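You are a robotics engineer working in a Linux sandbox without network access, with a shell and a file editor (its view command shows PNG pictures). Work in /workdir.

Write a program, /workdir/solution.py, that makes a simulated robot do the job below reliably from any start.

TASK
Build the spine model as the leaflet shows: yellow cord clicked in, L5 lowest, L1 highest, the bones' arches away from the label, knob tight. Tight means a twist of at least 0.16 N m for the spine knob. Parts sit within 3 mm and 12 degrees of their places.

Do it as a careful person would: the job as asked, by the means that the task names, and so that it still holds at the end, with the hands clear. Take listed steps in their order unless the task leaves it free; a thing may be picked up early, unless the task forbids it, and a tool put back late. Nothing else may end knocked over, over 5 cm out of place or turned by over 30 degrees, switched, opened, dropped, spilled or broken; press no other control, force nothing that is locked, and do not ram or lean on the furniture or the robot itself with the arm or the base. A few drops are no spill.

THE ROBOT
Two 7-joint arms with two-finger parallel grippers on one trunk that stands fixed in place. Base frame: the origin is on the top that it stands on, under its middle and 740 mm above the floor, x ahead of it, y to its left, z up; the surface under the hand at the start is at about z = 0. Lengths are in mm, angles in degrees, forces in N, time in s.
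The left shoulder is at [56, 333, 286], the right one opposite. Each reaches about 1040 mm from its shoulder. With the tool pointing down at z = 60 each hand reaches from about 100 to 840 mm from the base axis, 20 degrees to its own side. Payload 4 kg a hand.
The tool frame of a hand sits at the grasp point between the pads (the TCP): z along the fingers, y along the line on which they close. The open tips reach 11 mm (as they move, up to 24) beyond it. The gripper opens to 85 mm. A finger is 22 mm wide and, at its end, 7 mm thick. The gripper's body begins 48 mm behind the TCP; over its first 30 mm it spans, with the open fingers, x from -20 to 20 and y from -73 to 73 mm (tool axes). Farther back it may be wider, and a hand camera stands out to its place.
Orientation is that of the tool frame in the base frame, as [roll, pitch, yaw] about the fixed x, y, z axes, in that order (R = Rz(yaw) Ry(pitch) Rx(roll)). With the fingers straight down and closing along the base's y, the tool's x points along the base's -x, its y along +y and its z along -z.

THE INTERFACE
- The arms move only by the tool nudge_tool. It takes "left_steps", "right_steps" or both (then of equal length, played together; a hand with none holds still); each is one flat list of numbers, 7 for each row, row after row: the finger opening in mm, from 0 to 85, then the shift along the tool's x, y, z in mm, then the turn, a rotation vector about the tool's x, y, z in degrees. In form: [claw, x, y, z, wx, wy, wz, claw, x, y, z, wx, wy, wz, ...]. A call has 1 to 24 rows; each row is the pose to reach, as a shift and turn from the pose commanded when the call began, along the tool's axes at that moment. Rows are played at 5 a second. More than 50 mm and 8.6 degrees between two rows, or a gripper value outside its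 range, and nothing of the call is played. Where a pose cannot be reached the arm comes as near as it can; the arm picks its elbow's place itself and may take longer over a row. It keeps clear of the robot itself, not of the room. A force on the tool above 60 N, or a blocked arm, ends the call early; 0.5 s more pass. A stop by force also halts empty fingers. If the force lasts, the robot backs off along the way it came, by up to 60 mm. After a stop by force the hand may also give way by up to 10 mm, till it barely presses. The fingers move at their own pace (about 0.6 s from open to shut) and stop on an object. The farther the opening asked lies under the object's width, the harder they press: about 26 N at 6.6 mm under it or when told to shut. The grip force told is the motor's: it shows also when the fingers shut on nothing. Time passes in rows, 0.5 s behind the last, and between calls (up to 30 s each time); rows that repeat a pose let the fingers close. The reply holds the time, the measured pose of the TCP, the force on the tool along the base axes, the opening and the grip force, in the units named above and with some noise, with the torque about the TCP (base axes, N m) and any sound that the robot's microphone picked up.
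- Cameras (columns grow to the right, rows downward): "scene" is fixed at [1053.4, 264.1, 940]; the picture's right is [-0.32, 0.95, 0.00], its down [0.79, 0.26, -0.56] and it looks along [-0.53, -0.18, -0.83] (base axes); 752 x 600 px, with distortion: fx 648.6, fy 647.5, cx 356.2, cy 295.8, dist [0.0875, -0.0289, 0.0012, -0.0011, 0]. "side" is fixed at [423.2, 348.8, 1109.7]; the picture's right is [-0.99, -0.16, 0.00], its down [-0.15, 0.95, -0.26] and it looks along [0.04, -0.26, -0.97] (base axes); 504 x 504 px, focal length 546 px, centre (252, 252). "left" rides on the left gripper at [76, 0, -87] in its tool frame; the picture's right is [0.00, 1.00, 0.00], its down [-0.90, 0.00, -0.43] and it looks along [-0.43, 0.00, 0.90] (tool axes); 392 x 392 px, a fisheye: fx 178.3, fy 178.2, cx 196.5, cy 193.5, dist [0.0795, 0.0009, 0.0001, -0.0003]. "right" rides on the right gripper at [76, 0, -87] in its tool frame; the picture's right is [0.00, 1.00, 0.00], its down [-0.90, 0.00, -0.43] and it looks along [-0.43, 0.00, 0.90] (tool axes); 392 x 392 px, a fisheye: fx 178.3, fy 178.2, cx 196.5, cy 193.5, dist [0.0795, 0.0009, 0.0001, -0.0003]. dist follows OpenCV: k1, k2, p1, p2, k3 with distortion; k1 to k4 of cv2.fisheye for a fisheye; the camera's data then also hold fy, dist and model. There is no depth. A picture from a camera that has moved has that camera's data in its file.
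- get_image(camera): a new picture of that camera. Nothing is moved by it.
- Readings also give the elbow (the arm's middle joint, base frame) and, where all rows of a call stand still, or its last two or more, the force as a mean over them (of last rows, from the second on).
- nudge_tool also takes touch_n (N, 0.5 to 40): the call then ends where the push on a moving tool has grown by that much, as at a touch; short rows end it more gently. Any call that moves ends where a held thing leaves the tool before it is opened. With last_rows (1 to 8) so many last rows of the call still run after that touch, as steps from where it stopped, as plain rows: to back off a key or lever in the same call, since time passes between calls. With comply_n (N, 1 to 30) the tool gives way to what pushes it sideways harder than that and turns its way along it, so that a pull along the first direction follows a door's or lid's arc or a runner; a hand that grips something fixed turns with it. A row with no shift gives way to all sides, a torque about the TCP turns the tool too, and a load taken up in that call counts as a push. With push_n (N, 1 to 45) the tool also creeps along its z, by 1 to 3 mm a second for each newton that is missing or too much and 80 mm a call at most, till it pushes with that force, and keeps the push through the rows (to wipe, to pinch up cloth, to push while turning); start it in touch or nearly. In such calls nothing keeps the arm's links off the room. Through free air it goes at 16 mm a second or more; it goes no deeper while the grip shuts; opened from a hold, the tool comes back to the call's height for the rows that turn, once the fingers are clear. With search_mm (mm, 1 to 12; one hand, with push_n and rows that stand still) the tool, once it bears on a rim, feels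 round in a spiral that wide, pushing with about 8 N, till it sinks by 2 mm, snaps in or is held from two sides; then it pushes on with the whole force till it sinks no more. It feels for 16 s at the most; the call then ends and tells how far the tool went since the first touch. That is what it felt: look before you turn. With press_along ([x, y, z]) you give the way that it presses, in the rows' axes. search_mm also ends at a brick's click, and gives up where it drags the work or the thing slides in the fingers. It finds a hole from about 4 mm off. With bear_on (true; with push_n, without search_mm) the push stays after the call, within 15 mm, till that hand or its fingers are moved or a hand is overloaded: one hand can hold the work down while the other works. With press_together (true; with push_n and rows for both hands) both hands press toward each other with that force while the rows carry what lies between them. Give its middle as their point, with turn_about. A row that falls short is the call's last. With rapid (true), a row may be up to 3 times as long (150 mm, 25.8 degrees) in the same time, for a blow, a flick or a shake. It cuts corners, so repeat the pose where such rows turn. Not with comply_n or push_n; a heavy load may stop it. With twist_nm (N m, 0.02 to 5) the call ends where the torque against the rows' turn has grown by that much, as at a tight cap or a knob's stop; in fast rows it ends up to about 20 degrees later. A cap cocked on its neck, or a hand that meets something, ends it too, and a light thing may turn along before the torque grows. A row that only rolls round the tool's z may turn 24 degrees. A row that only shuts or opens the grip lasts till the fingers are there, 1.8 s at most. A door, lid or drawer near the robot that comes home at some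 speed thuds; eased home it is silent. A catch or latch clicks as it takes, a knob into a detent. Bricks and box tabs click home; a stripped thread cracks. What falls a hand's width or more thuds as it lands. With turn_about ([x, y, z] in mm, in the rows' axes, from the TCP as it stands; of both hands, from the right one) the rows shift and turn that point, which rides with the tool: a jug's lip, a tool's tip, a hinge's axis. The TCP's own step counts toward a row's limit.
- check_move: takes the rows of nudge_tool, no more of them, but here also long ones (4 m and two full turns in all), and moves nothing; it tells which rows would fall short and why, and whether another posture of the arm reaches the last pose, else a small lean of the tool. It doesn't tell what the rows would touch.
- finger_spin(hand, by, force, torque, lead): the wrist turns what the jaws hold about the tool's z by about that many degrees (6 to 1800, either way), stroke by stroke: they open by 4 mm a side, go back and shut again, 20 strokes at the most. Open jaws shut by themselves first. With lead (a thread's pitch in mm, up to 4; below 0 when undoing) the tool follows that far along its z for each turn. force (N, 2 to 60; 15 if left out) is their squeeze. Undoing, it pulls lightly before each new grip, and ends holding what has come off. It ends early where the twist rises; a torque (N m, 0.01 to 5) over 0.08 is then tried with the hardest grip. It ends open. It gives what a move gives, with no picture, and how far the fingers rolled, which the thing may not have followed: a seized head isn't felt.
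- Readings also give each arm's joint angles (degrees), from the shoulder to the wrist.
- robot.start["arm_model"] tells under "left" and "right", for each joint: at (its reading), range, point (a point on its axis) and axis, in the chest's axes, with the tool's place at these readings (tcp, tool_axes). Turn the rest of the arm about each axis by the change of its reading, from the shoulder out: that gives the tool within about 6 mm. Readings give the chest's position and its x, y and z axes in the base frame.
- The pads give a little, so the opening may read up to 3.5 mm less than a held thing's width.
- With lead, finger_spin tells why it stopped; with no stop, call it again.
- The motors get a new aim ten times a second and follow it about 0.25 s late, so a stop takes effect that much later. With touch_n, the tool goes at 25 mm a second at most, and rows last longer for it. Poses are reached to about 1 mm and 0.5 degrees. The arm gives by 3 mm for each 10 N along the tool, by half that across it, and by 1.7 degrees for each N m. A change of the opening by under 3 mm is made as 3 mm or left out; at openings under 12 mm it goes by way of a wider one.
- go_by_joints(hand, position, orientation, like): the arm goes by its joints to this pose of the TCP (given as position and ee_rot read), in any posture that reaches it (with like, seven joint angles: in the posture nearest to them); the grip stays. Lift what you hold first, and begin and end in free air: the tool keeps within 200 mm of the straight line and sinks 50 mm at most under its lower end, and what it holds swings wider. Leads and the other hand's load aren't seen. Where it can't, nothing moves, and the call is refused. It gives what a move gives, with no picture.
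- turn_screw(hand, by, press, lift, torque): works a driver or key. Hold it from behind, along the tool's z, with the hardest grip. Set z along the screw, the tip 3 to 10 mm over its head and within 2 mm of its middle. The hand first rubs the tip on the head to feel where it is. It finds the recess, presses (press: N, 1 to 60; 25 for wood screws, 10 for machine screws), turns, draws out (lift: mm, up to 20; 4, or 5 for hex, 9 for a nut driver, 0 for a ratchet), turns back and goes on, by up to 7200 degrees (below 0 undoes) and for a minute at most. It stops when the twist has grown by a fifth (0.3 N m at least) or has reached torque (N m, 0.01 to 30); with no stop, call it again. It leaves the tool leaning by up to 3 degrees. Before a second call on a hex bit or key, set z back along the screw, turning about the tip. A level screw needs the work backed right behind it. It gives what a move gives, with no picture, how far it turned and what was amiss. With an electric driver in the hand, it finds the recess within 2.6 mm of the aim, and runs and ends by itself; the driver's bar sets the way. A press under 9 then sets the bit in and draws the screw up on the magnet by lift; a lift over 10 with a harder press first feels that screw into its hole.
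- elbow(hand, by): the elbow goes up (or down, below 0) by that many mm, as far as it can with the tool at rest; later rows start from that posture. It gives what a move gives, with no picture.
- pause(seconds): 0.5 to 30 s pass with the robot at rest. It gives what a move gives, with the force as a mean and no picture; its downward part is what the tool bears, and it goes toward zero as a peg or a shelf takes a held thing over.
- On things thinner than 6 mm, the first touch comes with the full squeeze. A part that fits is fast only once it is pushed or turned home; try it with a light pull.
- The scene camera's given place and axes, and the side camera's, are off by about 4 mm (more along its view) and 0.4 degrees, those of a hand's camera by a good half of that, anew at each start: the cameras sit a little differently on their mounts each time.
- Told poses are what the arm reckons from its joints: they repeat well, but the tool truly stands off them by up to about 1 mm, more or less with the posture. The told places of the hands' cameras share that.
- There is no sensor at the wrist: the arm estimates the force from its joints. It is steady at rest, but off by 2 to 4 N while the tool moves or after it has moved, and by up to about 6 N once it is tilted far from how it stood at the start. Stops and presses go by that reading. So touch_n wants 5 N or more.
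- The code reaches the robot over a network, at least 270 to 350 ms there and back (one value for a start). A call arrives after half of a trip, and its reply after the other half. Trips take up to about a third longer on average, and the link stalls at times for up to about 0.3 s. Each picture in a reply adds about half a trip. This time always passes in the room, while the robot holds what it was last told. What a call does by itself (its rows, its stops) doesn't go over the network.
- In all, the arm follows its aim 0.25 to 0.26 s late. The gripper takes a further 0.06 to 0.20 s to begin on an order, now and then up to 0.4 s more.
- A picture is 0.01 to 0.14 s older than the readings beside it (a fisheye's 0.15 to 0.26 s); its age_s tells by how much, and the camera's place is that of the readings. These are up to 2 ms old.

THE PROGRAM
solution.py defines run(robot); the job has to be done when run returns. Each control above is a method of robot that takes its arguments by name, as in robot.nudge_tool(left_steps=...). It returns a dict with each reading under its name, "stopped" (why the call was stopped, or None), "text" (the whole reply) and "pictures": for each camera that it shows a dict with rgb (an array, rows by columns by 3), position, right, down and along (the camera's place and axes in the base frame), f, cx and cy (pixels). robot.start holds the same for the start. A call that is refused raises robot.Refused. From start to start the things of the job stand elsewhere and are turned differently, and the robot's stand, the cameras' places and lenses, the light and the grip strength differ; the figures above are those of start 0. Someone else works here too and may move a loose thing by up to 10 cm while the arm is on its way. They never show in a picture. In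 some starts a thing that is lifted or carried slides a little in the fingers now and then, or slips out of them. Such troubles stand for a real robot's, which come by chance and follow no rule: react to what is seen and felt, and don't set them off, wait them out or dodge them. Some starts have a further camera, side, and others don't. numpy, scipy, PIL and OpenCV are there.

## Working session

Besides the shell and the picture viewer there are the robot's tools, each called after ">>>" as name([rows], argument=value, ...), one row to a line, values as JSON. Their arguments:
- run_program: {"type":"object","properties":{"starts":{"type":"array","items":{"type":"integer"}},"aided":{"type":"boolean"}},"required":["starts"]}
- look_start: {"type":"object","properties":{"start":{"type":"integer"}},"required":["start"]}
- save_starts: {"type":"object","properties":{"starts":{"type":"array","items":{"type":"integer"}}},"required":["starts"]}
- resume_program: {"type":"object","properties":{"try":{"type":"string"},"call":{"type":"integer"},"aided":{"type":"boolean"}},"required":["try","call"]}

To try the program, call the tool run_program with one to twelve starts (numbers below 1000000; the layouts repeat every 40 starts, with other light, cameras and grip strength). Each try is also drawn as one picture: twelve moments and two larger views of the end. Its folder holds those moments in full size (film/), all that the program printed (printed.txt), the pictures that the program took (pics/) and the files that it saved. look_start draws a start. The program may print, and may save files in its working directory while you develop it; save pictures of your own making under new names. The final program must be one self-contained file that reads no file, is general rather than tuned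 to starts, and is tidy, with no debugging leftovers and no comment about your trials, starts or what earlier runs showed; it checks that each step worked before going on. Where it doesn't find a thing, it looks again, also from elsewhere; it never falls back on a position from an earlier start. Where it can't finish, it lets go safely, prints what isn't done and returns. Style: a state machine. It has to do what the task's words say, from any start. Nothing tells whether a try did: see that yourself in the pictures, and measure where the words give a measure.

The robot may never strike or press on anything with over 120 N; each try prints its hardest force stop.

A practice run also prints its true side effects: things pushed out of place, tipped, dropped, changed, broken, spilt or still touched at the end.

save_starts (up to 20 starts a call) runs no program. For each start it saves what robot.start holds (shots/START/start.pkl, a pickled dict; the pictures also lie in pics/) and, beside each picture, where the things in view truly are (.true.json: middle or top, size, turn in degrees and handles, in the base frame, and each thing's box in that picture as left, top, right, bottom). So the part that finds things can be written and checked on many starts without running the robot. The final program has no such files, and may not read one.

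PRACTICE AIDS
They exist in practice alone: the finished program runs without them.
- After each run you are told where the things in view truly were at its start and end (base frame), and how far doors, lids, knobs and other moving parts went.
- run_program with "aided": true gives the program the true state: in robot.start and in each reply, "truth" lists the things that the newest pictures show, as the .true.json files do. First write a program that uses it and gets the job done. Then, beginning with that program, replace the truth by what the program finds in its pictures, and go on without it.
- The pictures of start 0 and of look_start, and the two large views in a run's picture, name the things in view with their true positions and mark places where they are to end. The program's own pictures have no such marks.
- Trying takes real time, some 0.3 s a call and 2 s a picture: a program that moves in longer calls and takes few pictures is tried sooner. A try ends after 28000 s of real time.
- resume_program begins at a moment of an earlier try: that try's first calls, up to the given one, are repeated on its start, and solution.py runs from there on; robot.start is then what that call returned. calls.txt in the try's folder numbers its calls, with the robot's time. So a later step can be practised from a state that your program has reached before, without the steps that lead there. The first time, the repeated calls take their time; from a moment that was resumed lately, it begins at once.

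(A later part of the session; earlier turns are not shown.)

```bash
cd /workdir; cat src/60_plan.py
```

```text
def finger_reach(opening):
    """How far the fingertips stand beyond the TCP."""
    return np.sqrt(57 ** 2 - (opening / 2 - 5.5) ** 2) - 32.6


def hand_boxes(opening):
    """The hand as boxes in the tool frame (low corner, high corner), mirrored about y = 0."""
    half, tip = opening / 2, finger_reach(opening)
    return np.array([[(-11, half, tip - 37), (11, half + 8.5, tip)],
                     [(-19, -1, -48), (19, min(half + 32, 75), tip - 33)],
                     [(-20, -1, -80), (20, 73, -48)],
                     [(-38, -1, -100), (38, 66, -78)],
                     [(-47, -1, -360), (47, 47, -100)],
                     [(38, -1, -135), (102, 20, -75)],
                     [(0, -1, -175), (82, 47, -125)]])


def padded(points, margin):
    return np.c_[points, np.full(len(points), margin)]


MAST = np.r_[padded(column(0, 600)[::3], 28), padded(column(0, 60)[::3], 46),
             padded(np.array(list(product((-20, 0, 20, 40, 50, 60), (-17, 0, 17), [95]))), 14)]
ROBOT_BODY = np.concatenate([MAST] + [padded(column(0, 300)[::3] + [60, y, 0], 48) for y in (-330, 330)])
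REAR_WALL_X = -90.0
BOWS = (0, 30, -30, 60, -60, 100, -100)
NEIGHBOUR_Y, NEIGHBOUR_Z = -420.0, 280.0


def hand_gap(pose, opening, obstacles):
    """The least room between the hand and the obstacles, the table, the wall or the next workplace."""
    boxes, obstacles = hand_boxes(opening), np.r_[obstacles, ROBOT_BODY]
    low = pose.p + np.array([(boxes[1:] * side * axis).min(1).sum(1) for side in ([1, 1, 1], [1, -1, 1])
                             for axis in pose.R]).reshape(2, 3, -1).min(0).T
    table = low[:, 2].min() - 8
    room = min(low[:, 0].min() - REAR_WALL_X, np.maximum(low[:, 1] - NEIGHBOUR_Y, low[:, 2] - NEIGHBOUR_Z).min())
    local = (obstacles[:, :3] - pose.p) @ pose.R
    local[:, 1] = np.abs(local[:, 1])
    outside = np.maximum(np.maximum(boxes[:, None, 0] - local, local - boxes[:, None, 1]), 0)
    return min(table + 10 * (table > 0), room, float((np.linalg.norm(outside, axis=2) - obstacles[:, 3]).min()))


def point_gap(points, obstacles):
    return float((distance.cdist(points, obstacles[:, :3]) - obstacles[:, 3]).min())


def path_gap(arm, path, opening, obstacles, load=None):
    """The least room along a path for the hand, the arm and a load given in the tool frame."""
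    gap, tall = np.inf, obstacles[obstacles[:, 2] > 100]
    for a, b in zip(path, path[1:]):
        for pose in line(a, b, 16.0):
            gap = min(gap, hand_gap(pose, opening, obstacles), point_gap(arm.links(pose), tall) - 46)
            if load is not None:
                gap = min(gap, point_gap(pose.p + load @ pose.R.T, np.r_[obstacles, ROBOT_BODY]) - 5)
            if gap < 0:
                return gap
    return gap


def overflight(path, load, obstacles):
    """How much of a path a load spends high up or over other things and the table's edges."""
    points = np.array([pose.p + load[::3] @ pose.R.T for pose in path])
    heights = points[..., 2].min(1)
    room = cKDTree(obstacles[:, :2]).query(points[..., :2])[0].min(1)
    room = np.minimum(room, TABLE_SIDE - 15 - np.abs(points[..., 1]).max(1))
    return float(np.sum((ramp(room - heights / 15, 28, 6) + 0.1) * (1 + heights / 150)))


class Grip:
    """A way to hold a part: where the pads meet it, the hand's turn and tilt, and the fingertips' height."""

    def __init__(self, point, yaw, width, floor, opening, tilt=0.0, skew=0.0, slack=2.0, effort=0.0):
        self.point, self.yaw, self.tilt, self.skew = np.array(point, float), yaw + skew, tilt, skew
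        self.width, self.floor, self.opening, self.slack = width, floor, opening, slack
        self.effort = effort + abs(tilt) / 20 + (skew / 15) ** 2 + max(tilt, 0) / 25

    def pose(self, place):
        """The tool pose that has the middle of the pads, at the height of the contact, on the point."""
        yaw, angle = place.yaw + self.yaw, np.radians(abs(self.tilt))
        depth, slope = self.point[2] - self.floor, max(np.tan(angle), 1e-6)
        middle = (min(depth / slope, 22 / np.cos(angle) - depth * slope) - depth * slope) / 2
        tip = place(at(self.point, self.floor + 11 * np.sin(angle)))
        tip = tip + np.sign(self.tilt) * (11 * np.cos(angle) - middle) * heading(yaw)
        return Pose(tip, yaw, self.tilt).back(finger_reach(self.width))

    def holds(self, width):
        return width > 2 and abs(width - self.width) < self.slack


class CordGrip(Grip):
    """A grip on the fallen cord. Its tilt is the one that the hand has with the cord upright."""

    def __init__(self, height, yaw, tilt, effort):
        super().__init__((0, 0, height), yaw, 8.0, 0, 24, tilt, slack=3)
        self.effort = effort

    def pose(self, place):
        tip = place(self.point - [11 * abs(np.cos(np.radians(self.tilt))) - 3.5, 0, 0])
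        tilt = (self.tilt - place.lean) * np.cos(np.radians(self.yaw))
        return Pose(tip, place.yaw + self.yaw, tilt).back(finger_reach(self.width))


def working_grips(thing):
    """Grips that let the part be put in its place."""
    shape = thing.shape
    if thing.raised:
        return []
    if thing.fallen:
        return [CordGrip(height, 0, tilt, abs(tilt - 42) / 20 - height / 30)
                for height, tilt in product((161, 144, 127), (45, 38, 55))]
    if shape is DISC:
        return [Grip((0, 0, 5), yaw, 48.8, 1.2, 60) for yaw in (90, 270)]
    if shape is SACRUM:
        return [Grip((0, 11, 28), yaw, 55.2, 13, 72) for yaw in (0, 180)]
    if shape is KNOB:
        return [Grip((0, 0, 9), yaw, 29.2, 4, 44) for yaw in range(0, 360, 20)]
    if shape is CORD:
        return [Grip((0, 0, 167), yaw, 8.0, 153, 32, slack=3) for yaw in range(0, 360, 20)]
    return [Grip((0, 0, 14), yaw, shape.width - 0.1, 5, shape.width + 14, slack=1.4, effort=effort)
            for yaw, effort in ((90, 0.0), (270, 0.6))]


def fetching_grips(thing):
    """Any grips that will do to carry the part to a better spot."""
    shape = thing.shape
    if shape is CORD:
        return [CordGrip(height, yaw, tilt, abs(tilt - 90) / 15 + abs(height - 90) / 30)
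                for height, yaw, tilt in product(range(30, 151, 20), (0, 180), (90, 68, 112)) if thing.fallen]
    if shape is DISC:
        handles = [((0, 0, 5), 90, 41, 1.2, 60, 10), ((0, 0, 5), 0, 39, 1.2, 54, 10)]
    elif shape is SACRUM:
        handles = [((0, 11, 28), 0, 62, 12, 82, 10)]
    elif shape is KNOB:
        handles = [((0, 0, 8), yaw, 29, 2, 44, 3) for yaw in (0, 60, 120)]
    else:
        handles = [((0, -1, 14), 90, shape.width - 2, 4, shape.width + 12, 5), ((0, 64, 13), 90, 10, 3, 30, 7),
                   ((43, 32, 19.5), 10, 9, 3, 24, 6.5), ((-43, 32, 19.5), -10, 9, 3, 24, 6.5)]
    return [Grip(point, yaw + flip, width, floor, opening, tilt, skew, slack + 8 * thing.raised)
            for point, yaw, width, floor, opening, slack in handles for flip in (0, 180)
            for tilt in (0, -15, -25, -35, -42, -49, -56, -63, 15, 30, 45)
            for skew in (range(-40, 41, 10) if shape is DISC else range(-32, 33, 8))]


class Layout:
    """What is known of the things on the table and on the stand."""

    def __init__(self):
        self.loose, self.built, self.failed_grasps, self.ghosts = [], [], [], []
        self.stand = self.leaflet = self.block = self.bare = self.trouble = None

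    def seat(self):
        """The height at which the next part comes to rest on the rod."""
        return STAND.height + sum(shape.height for shape in self.built if shape is not CORD)

    def on_stand(self, z, local=(0, 0, 0), turned=0.0):
        return Place(at(self.stand(local), z), self.stand.yaw + turned)

    def next_place(self):
        """Where the next part is to end."""
        if STEPS[len(self.built)] is CORD:
            return self.on_stand(CORD_SEAT, SACRUM.socket)
        return self.on_stand(self.seat())

    def model(self, rod_margin):
        parts = [padded(self.stand(STAND.solid), 3), padded(self.stand(column(28, 242)), rod_margin)]
        z = STAND.height
        for shape in self.built:
            if shape is CORD:
                parts.append(Thing(CORD, self.on_stand(CORD_SEAT, SACRUM.socket)).solid(14))
            else:
                parts.append(Thing(shape, self.on_stand(z)).solid(8))
                z += shape.height
        return np.concatenate(parts)

    def obstacles(self, without=None):
        """Points to keep clear of, each with its margin."""
        parts = [self.model(5 if without and apart(without.centre(), self.stand.p) < 40 else 14)]
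        parts += [thing.solid(2.5 if thing.shape is not CORD else 7 if thing.fallen else 14)
                  for thing in self.loose if thing is not without]
        if self.block is not None:
            parts.append(padded(self.block(CORD.block), 3))
        if self.leaflet is not None:
            parts.append(padded(self.leaflet(LEAFLET), np.minimum(8 + LEAFLET[:, 2] / 10, 17)))
        return np.concatenate(parts)

    def free_spots(self, thing):
        """Bare spots of the table with room around them for the hand, whichever way the thing lies."""
        obstacles = np.r_[self.obstacles(thing), ROBOT_BODY + [0, 0, 0, 90]]
        spots = TABLE[self.bare][::7]
        room = distance.cdist(spots[:, :2], obstacles[:, :2]) - obstacles[:, 3]
        needed = np.where(obstacles[:, 2] > 60, 125, thing.shape.radius + 28)
        return spots[(room > needed).all(1) & (spots[:, 0] > 200)]

    def failures(self, grasp):
        """How often much the same grasp has failed."""
        return sum(np.linalg.norm(grasp.p - other.p) < 20 and np.trace(grasp.R.T @ other.R) > 2.8
                   for other in self.failed_grasps)


class Plan:
    """How one part is picked up, and where the hand then takes it: to the stand or, as a fetch, to a better spot."""

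    def __init__(self, arm, thing, grip, effort):
        self.arm, self.thing, self.grip, self.effort = arm, thing, grip, effort
        self.fetch = False
        self.way_out = None

    @property
    def grasp(self):
        return self.arm.wound(self.grip.pose(self.thing.place))

    def way_in(self, layout):
        """The way to the grasp, or None where something stands in it."""
        grasp, obstacles = self.grasp, layout.obstacles(self.thing)
        hover = grasp.back(HOVER)
        way = self.arm.route(self.arm.pose, hover)
        clear = (path_gap(self.arm, [hover, grasp], self.grip.opening, obstacles) > 0
                 and path_gap(self.arm, way, 85, np.r_[obstacles, self.thing.solid(1)]) > 0)
        return way + [grasp] if clear else None

    def ways_out(self, layout, arms, start):
        """Clear ways for the held part, first those that pass over the fewest things."""
        grasp, shape, obstacles = self.grasp, self.thing.shape, layout.obstacles(self.thing)
        solid = self.thing.place(np.r_[shape.solid, shape.solid * [1, 1, 0]])
        load = (solid - grasp.p) @ grasp.R
        obstacles[:, 3] = np.minimum(obstacles[:, 3], distance.cdist(obstacles[:, :2], solid[:, :2]).min(1) - 7)
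        for goal in islice(goals_on_table(layout, arms, self), 3) if self.fetch else goals_on_stand(layout, self):
            ways = sorted(([start] + way for way in self.ways_to(goal, start, layout.stand)),
                          key=lambda way: overflight(way, load, obstacles))
            yield from islice((way for way in ways if all(map(self.arm.reaches, way[1:])) and path_gap(
                self.arm, way if self.fetch else way[:-1], self.grip.width, obstacles, load) > 0), 3)

    def ways_to(self, goal, start, stand):
        """A part is carried low and raised only beside the stand. The cord hangs too low to pass over the rod."""
        arm, side = self.arm, bearing(start.p - stand.p)
        if self.fetch:
            goal = goal.moved(LIFT * UP)
            yield from (arm.arc(start, goal, bow) for bow in BOWS)
        elif self.thing.shape is CORD:
            sweep = wrap(bearing(goal.p - stand.p) - side)
            stops = [Pose(at(stand.p, 285) + 45 * heading(side + share * sweep), goal.yaw, goal.tilt)
                     for share in np.linspace(0, 1, 2 + int(abs(sweep) / 40))]
            yield arm.route(start, stops[0]) + stops[1:] + line(stops[-1], goal)
        else:
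            for reach, turned in product((125, 150, 175, 205), range(-75, 76, 25)):
                spot = at(stand.p, start.p[2]) + reach * heading(side + turned)
                stop = Pose(spot, bearing(spot - arm.shoulder) + arm.sign * arm.roll(goal))
                if reach < apart(start.p, stand.p) + 30:
                    yield from (arm.arc(start, stop, bow) + arm.route(stop, goal) for bow in BOWS)
        yield arm.route(start, goal)


def plans_for(layout, arms, thing, grips):
    """The plans that leave the hand room at the part, the easiest first."""
    others = layout.obstacles(thing)
    near = others[np.linalg.norm(others[:, :2] - thing.place.p[:2], axis=1) < 420]
    near, tall = np.r_[near, thing.solid(0.8)], others[others[:, 2] > 100]
    plans = []
    for arm in arms:
        for grip in grips:
            plan = Plan(arm, thing, grip, grip.effort + 0.7 * arm.parked)
            grasp = plan.grasp
            if not (arm.reaches(grasp) and arm.reaches(grasp.back(HOVER))) or layout.failures(grasp) > 1:
                continue
            if min(hand_gap(grasp, grip.opening, near), point_gap(arm.links(grasp), tall) - 46) > 0:
                room = min(hand_gap(grasp, grip.opening, others), point_gap(arm.links(grasp), tall) - 60)
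                plan.effort += max(0, 1 - room / 12) + max(0, abs(arm.roll(grasp) - 170) - 145) / 15
                plan.effort += max(0, 1 - (arm.span - arm.stretch(grasp)) / 20) + 2 * layout.failures(grasp)
                plans.append(plan)
    return plans


def goals_on_stand(layout, plan):
    """The hand's poses that hold the part just above its way onto the stand."""
    shape, grip = plan.thing.shape, plan.grip
    if shape is CORD:
        places = [layout.on_stand(SOCKET_TOP + 14, SACRUM.socket, 270 + skew - grip.yaw)
                  for skew in ((0, -16, 16, -40, 40, -65, 65) if plan.thing.fallen else (0, -16, 16))]
    elif shape is KNOB:
        facing = bearing(layout.stand.p - plan.arm.shoulder) - layout.stand.yaw - grip.yaw
        places = [layout.on_stand(OVER_STUD, turned=facing + plan.arm.sign * roll) for roll in (180, 120, 240)]
    else:
        places = [layout.on_stand(OVER_STUD, turned=turned) for turned in np.arange(0, 360, shape.period)]
        places.sort(key=lambda place: abs(wrap(place.yaw + grip.yaw - layout.stand.yaw - 90)))
    return list(filter(plan.arm.reaches, (plan.arm.wound(grip.pose(place)) for place in places)))


def goals_on_table(layout, arms, plan):
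    """The hand's poses that set a fetched part down where an arm that works at the stand can pick it up."""
    arm, thing = plan.arm, plan.thing
    workers = [a for a in arms if 225 < apart(layout.stand.p, a.shoulder) < 660]
    spots = [spot for spot in layout.free_spots(thing)
             if apart(spot, thing.centre()) > 40 and any(320 < apart(spot, a.shoulder) < 650 for a in workers)]
    obstacles = layout.obstacles(thing)
    for spot in sorted(spots, key=lambda spot: apart(spot, thing.centre()))[:400:4]:
        swing = bearing(spot - arm.shoulder) - bearing(thing.centre() - arm.shoulder)
        for turned in (0, 30, -30, 70, -70, 120, -120, 180) if thing.fallen else (0, 30, -30):
            laid = Thing(thing.shape, thing.laid(spot, thing.place.yaw + swing + turned))
            pose = arm.wound(plan.grip.pose(laid.place))
            if not arm.reaches(pose) or apart(arm.wrist(pose), arm.shoulder) < 290:
                continue
            if thing.fallen and not (point_gap(laid.solid(0)[:, :3], obstacles) > 25
                                     and plans_for(layout, workers, laid, working_grips(laid))):
                continue
            if path_gap(arm, [pose.moved(LIFT * UP), pose, pose.back(HOVER)], plan.grip.opening, obstacles) > 4:
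                yield pose
                break


def options(layout, arms, things):
    """Plans for any one of the things: first those that go straight to the stand, then fetches."""
    plans = [plan for thing in things for plan in plans_for(layout, arms, thing, working_grips(thing))]
    plans.sort(key=lambda plan: plan.effort + np.interp(apart(plan.thing.centre(), layout.stand.p), [0, 200, 600], [0, 5, 8]))
    yield from (plan for plan in plans if goals_on_stand(layout, plan))
    plans = [plan for thing in things for plan in plans_for(layout, arms, thing, fetching_grips(thing))]
    for plan in sorted(plans, key=lambda plan: (plan.effort // 1.5, plan.arm.parked, plan.effort)):
        plan.fetch = True
        yield plan


def close_views(layout, arm):
    """Sets of poses from which the camera sees one thing from nearby and from three sides, the best set first."""
    sets = []
    for thing in layout.loose:
        facing = bearing(thing.centre() - arm.shoulder)
        poses = [Pose(at(thing.centre(), thing.shape.height + 55), facing + arm.sign * roll) for roll in (30, 150, 270)]
        if thing.shape is not CORD and 330 < apart(thing.centre(), arm.shoulder) < 640:
            room = path_gap(arm, [arm.above(poses[0])] + poses + [arm.above(poses[2])], 85, layout.obstacles())
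            if room > 8:
                sets.append((min(room, 30) + 25 * (thing.shape is DISC), poses))
    return [poses for _, poses in sorted(sets, key=lambda entry: -entry[0])]
```

```bash
cd /workdir; grep -E "cannot" runs/029_start89/log.txt | cut -c1-330 | head -14; grep -v rejected runs/029_start89/log.txt | sed -n '/^23[0-9] /,/^4[0-9][0-9] /p' | cut -c1-300 | head -40; echo; tail -22 runs/029_start83/log.txt | cut -c1-300; tail -12 runs/029_start83/calls.txt | cut -c1-300
```

```text
235 p24   cannot 27 left hand would fall short: row 7, 8, 9, 10, 11, 12, 13, 14, 15 (row 7: joint 6 at its end (1 is at the shoulder); short by 33.0 mm and 4.0 degrees; another posture of the arm reaches the last pose)
235 p24   cannot 26 left hand would fall short: row 8, 9, 10, 11, 12, 13, 14 (row 8: joint 6 at its end (1 is at the shoulder); short by 34.0 mm and 4.0 degrees; another posture of the arm reaches the last pose)
235 p24   cannot 27 left hand would fall short: row 7, 8, 9, 10, 11, 12, 13 (row 7: joint 6 at its end (1 is at the shoulder); short by 13.0 mm and 2.0 degrees; another posture of the arm reaches the last pose)
235 p24   cannot 25 left hand would fall short: row 8, 9, 10, 11, 12, 13, 14 (row 8: joint 6 at its end (1 is at the shoulder); short by 29.0 mm and 3.0 degrees; another posture of the arm reaches the last pose)
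235 p24   cannot 27 left hand would fall short: row 10 (row 10: joint 6 at its end (1 is at the shoulder); short by 39.0 mm and 5.0 degrees; another posture of the arm reaches the last pose)
235 p24   cannot 30 left hand would fall short: row 8, 9, 10, 11, 12, 13 (row 8: joint 6 at its end (1 is at the shoulder); short by 72.0 mm and 10.0 degrees; another posture of the arm reaches the last pose)
235 p24   cannot 26 left hand would fall short: row 5, 6, 7, 8, 9, 10, 11, 12, 13, 14 (row 5: joint 6 at its end (1 is at the shoulder); short by 12.0 mm and 2.0 degrees; another posture of the arm reaches the last pose)
235 p24   cannot 27 left hand would fall short: row 5, 6, 7, 8, 9, 10, 11, 12, 13, 14, 15, 16 (row 5: joint 6 at its end (1 is at the shoulder); short by 6.0 mm and 1.0 degrees; another posture of the arm reaches the last pose)
235 p24   cannot 26 left hand would fall short: row 5, 6, 7, 8, 9, 10, 11, 12, 13 (row 5: joint 6 at its end (1 is at the shoulder); short by 8.0 mm and 1.0 degrees; another posture of the arm reaches the last pose)
235 p24   cannot 26 left hand would fall short: row 5, 6, 7, 8, 9, 10, 11 (row 5: joint 6 at its end (1 is at the shoulder); short by 3.0 mm and 1.0 degrees; another posture of the arm reaches the last pose)
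235 p24   cannot 25 left hand would fall short: row 5, 6, 7, 8, 9, 10, 11, 12, 13, 14, 15 (row 5: joint 6 at its end (1 is at the shoulder); short by 13.0 mm and 2.0 degrees; another posture of the arm reaches the last pose)
235 p24   cannot 26 left hand would fall short: row 6, 7, 8, 9, 10 (row 6: joint 6 at its end (1 is at the shoulder); short by 32.0 mm and 5.0 degrees; another posture of the arm reaches the last pose)
235 p24   cannot 26 left hand would fall short: row 6, 7, 8, 9 (row 6: joint 6 at its end (1 is at the shoulder); short by 23.0 mm and 4.0 degrees; another posture of the arm reaches the last pose)
235 p24   drift right [3.45 0.89 1.90]
235 p24   cannot 27 left hand would fall short: row 7, 8, 9, 10, 11, 12, 13, 14, 15 (row 7: joint 6 at its end (1 is at the shoulder); short by 33.0 mm and 4.0 degrees; another posture of the arm reaches the last pose)
235 p24   cannot 26 left hand would fall short: row 8, 9, 10, 11, 12, 13, 14 (row 8: joint 6 at its end (1 is at the shoulder); short by 34.0 mm and 4.0 degrees; another posture of the arm reaches the last pose)
235 p24   cannot 27 left hand would fall short: row 7, 8, 9, 10, 11, 12, 13 (row 7: joint 6 at its end (1 is at the shoulder); short by 13.0 mm and 2.0 degrees; another posture of the arm reaches the last pose)
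235 p24   cannot 25 left hand would fall short: row 8, 9, 10, 11, 12, 13, 14 (row 8: joint 6 at its end (1 is at the shoulder); short by 29.0 mm and 3.0 degrees; another posture of the arm reaches the last pose)
235 p24   cannot 27 left hand would fall short: row 10 (row 10: joint 6 at its end (1 is at the shoulder); short by 39.0 mm and 5.0 degrees; another posture of the arm reaches the last pose)
235 p24   cannot 30 left hand would fall short: row 8, 9, 10, 11, 12, 13 (row 8: joint 6 at its end (1 is at the shoulder); short by 72.0 mm and 10.0 degrees; another posture of the arm reaches the last pose)
235 p24   cannot 26 left hand would fall short: row 5, 6, 7, 8, 9, 10, 11, 12, 13, 14 (row 5: joint 6 at its end (1 is at the shoulder); short by 12.0 mm and 2.0 degrees; another posture of the arm reaches the last pose)
235 p24   cannot 27 left hand would fall short: row 5, 6, 7, 8, 9, 10, 11, 12, 13, 14, 15, 16 (row 5: joint 6 at its end (1 is at the shoulder); short by 6.0 mm and 1.0 degrees; another posture of the arm reaches the last pose)
235 p24   cannot 26 left hand would fall short: row 5, 6, 7, 8, 9, 10, 11, 12, 13 (row 5: joint 6 at its end (1 is at the shoulder); short by 8.0 mm and 1.0 degrees; another posture of the arm reaches the last pose)
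235 p24   cannot 26 left hand would fall short: row 5, 6, 7, 8, 9, 10, 11 (row 5: joint 6 at its end (1 is at the shoulder); short by 3.0 mm and 1.0 degrees; another posture of the arm reaches the last pose)
235 p24   cannot 25 left hand would fall short: row 5, 6, 7, 8, 9, 10, 11, 12, 13, 14, 15 (row 5: joint 6 at its end (1 is at the shoulder); short by 13.0 mm and 2.0 degrees; another posture of the arm reaches the last pose)
235 p24   cannot 26 left hand would fall short: row 6, 7, 8, 9, 10 (row 6: joint 6 at its end (1 is at the shoulder); short by 32.0 mm and 5.0 degrees; another posture of the arm reaches the last pose)
235 p24   cannot 26 left hand would fall short: row 6, 7, 8, 9 (row 6: joint 6 at its end (1 is at the shoulder); short by 23.0 mm and 4.0 degrees; another posture of the arm reaches the last pose)
235 p24 SETBACK choose the L5 is out of reach 
370 p24   drift left [2.50 -0.20 0.70]
386 p29 stand [238.1 213.1 0.00] 0.78 [238.2 212.9 0.00] 22.8 1.00
386 p29 stand [238.1 213.1 0.00] 0.76 [238.2 212.9 0.00] 22.8 1.00
386 p29 survey 5 [238.2 212.9 0.00] 22.8 leaflet 0.90 [656.0 -168.0 0.00] 178.0 ((disc [227.2 -222.0]) (disc [423.1 -110.2]) (disc [441.2 174.4]) (disc [660.7 116.6]) (disc [223.1 -9.49]) (knob [251.0 -71.6]) (L3 [496.9 59.7]) (L4 [760.0 -6.59]) (L2 [627.1 -94.6]) (L5 [790.6 200.3]) (L1 [898.8 60.7]
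386 p29 plan L5 left fetch [0.00 -1.00 14.0] 270 -15 [765.4 185.4 26.4] 222.3 [478.7 -56.0 71.4] 222.7 0 11
406 p29   drift left [2.35 -0.50 1.70]

829 p89 stud disc [0.00 0.00] [-0.17 0.37 232.4] [0.30 1.20 -0.10]
831 p89 rod (0 0 0) [0.03 0.34 221.9] 221.5 [0.30 1.60 0.60]
836 p90 seated disc 1.00 
836 p90 plan knob left  [0.00 0.00 9.00] 0.00 0.00 [236.2 19.6 27.7] 60.4 [340.6 -75.2 282.7] 180.0 4 28
847 p91   drift left [-0.71 0.90 0.13]
847 p92 near knob [-0.45 0.55 0.00] 0.00 1.00
853 p92 grip knob 30.0 [0.24 -0.64 0.63]
862 p93 stand [341.4 -75.3 0.00] 0.62 [341.3 -75.4 0.00] 99.1 1.00
862 p93 held knob 0.74 [0.38 -0.41 0.00] [0.00 0.00 -2.69]
864 p93   drift left [0.80 -0.66 0.00]
866 p93 stud knob [-3.70 -2.56] [-2.42 4.67 241.3] [-0.70 1.40 0.60]
868 p94 stand [340.9 -75.3 0.00] 0.60 [340.8 -75.3 0.00] 99.4 1.00
868 p94 held knob 0.82 [-0.03 0.24 0.00] [0.00 0.00 -4.77]
873 p94 stud knob [0.00 0.00] [0.60 0.56 236.1] [-0.60 0.00 0.40]
937 p94 spin 870.0  [340.6 -74.6 262.1] [-0.17 0.13 0.09]
1009 p94 spin 890.0  [340.0 -74.9 259.8] [-0.06 0.30 0.08]
1059 p94 spin 399.0 the twist at the wrist rose to the torque asked for [339.8 -74.8 259.3] [-0.26 0.17 0.14]
1071 p94 spin 2.00 the twist at the wrist rose to the torque asked for [340.1 -74.8 259.0] [-0.26 0.16 0.12]
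1077 p95 seated knob 1.00 
1083 p95   short left [280.7 745.0 380.0] 150.0 0.00 [478.3 572.4 357.5] [-175.2 -45.5 -88.5 65.8 -48.4 107.4 46.1] [362.9 293.1 576.0] 0, 0.0, 1.0]]
1083 p95 SETBACK finish the left arm did not get where it was sent 
1083 p95 real 1604.4
420 872.7 s nudge_tool
421 873.9 s nudge_tool
422 875.1 s nudge_tool
423 937.1 s finger_spin
424 1008.8 s finger_spin
425 1059.2 s finger_spin
426 1070.6 s finger_spin
427 1072.2 s nudge_tool
428 1073.6 s nudge_tool
429 1077.1 s elbow
430 1077.4 s get_image
431 1082.7 s nudge_tool
```

View /workdir/runs/029_start83/film.png

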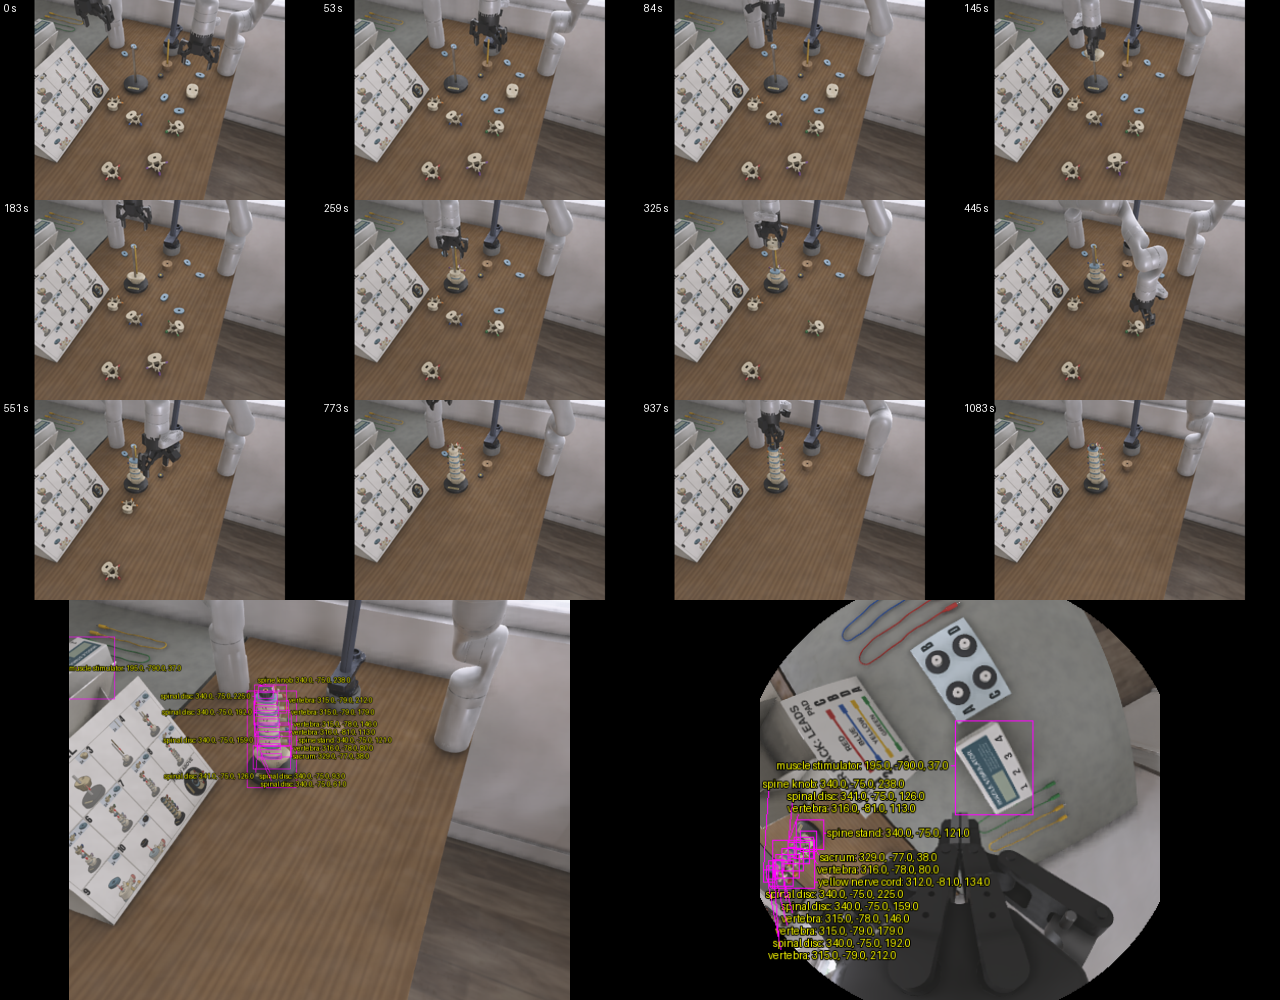

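```bash
cd /workdir; awk '$2>220 && $2<240' runs/029_start89/calls.txt | head -12; cat > solution.py <<'E'
def run(robot):
    s = robot.start
    print([k for k in s], s.get('left_joint angles'), s.get('left_elbow'), s.get('left_position'), s.get('right_joint angles'))
E
```

```text
94 221.3 s nudge_tool
95 223.2 s nudge_tool
96 224.7 s nudge_tool
97 225.0 s get_image
98 232.8 s nudge_tool
99 234.7 s nudge_tool
100 235.1 s check_move
101 235.8 s check_move
102 236.6 s check_move
103 237.4 s check_move
104 238.1 s check_move
105 238.9 s check_move
```

>>> resume_program(try="029_start89", call=99)

```text
start 89: the program ran to its end; ended at 235 s after 0 calls; force stops 0; side effects: none; picture: runs/030_start89/film.png
truly, at the start (base frame, mm): spine stand middle [239.0, 213.0, 121.0], turned 22.0 degrees; sacrum middle [515.0, -51.0, 18.0], turned 3.0 degrees; spinal disc middle [398.0, 87.0, 5.0], turned 81.0 degrees; vertebra middle [796.0, 201.0, 15.0], turned -59.0 degrees; spinal disc middle [443.0, 175.0, 5.0], turned -153.0 degrees; vertebra middle [761.0, -11.0, 15.0], turned -162.0 degrees; spinal disc middle [228.0, -223.0, 5.0], turned 70.0 degrees; vertebra middle [499.0, 60.0, 15.0], turned 63.0 degrees; spinal disc middle [661.0, 116.0, 5.0], turned -4.0 degrees; vertebra middle [629.0, -99.0, 15.0], turned 172.0 degrees; spinal disc middle [422.0, -111.0, 5.0], turned 124.0 degrees; vertebra middle [903.0, 57.0, 15.0], turned -169.0 degrees; spinal disc middle [225.0, -9.0, 5.0], turned -103.0 degrees; yellow nerve cord middle [305.0, 49.0, 96.0], turned -72.0 degrees; spine knob middle [252.0, -71.0, 8.0], turned 13.0 degrees; leaflet middle [651.0, -267.0, 133.0], turned 179.0 degrees
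truly, at the end (base frame, mm): spine stand middle [239.0, 213.0, 121.0], turned 22.0 degrees; sacrum middle [235.0, 223.0, 38.0], turned 22.0 degrees; spinal disc middle [239.0, 213.0, 61.0], turned 28.0 degrees; vertebra middle [796.0, 201.0, 15.0], turned -59.0 degrees; spinal disc middle [443.0, 175.0, 5.0], turned -153.0 degrees; vertebra middle [761.0, -11.0, 15.0], turned -162.0 degrees; spinal disc middle [228.0, -223.0, 5.0], turned 70.0 degrees; vertebra middle [499.0, 60.0, 15.0], turned 63.0 degrees; spinal disc middle [661.0, 116.0, 5.0], turned -4.0 degrees; vertebra middle [629.0, -99.0, 15.0], turned 172.0 degrees; spinal disc middle [422.0, -111.0, 5.0], turned 124.0 degrees; vertebra middle [903.0, 57.0, 15.0], turned -169.0 degrees; spinal disc middle [225.0, -9.0, 5.0], turned -103.0 degrees; yellow nerve cord middle [229.0, 239.0, 134.0], turned -138.0 degrees; spine knob middle [252.0, -71.0, 8.0], turned 13.0 degrees; muscle stimulator middle [295.0, -790.0, 37.0], turned 0.0 degrees
['stopped', 'text', 'time', 'left_position', 'left_ee_rot', 'left_force', 'left_ft_torque', 'left_gripper_width', 'left_grip_force', 'left_joint angles', 'left_elbow', 'right_position', 'right_ee_rot', 'right_force', 'right_ft_torque', 'right_gripper_width', 'right_grip_force', 'right_joint angles', 'right_elbow', "right joints allow a turn about the tool's z of", 'chest position', 'chest axes', 'pictures', 'arm_model'] [-65.4, 21.6, -5.2, 66.1, 2.2, 92.6, 28.4] [119.9, 473.1, 677.2] [277.4, 742.4, 380.3] [-37.3, 24.2, 41.7, 66.6, -16.1, 94.5, 43.1]
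```

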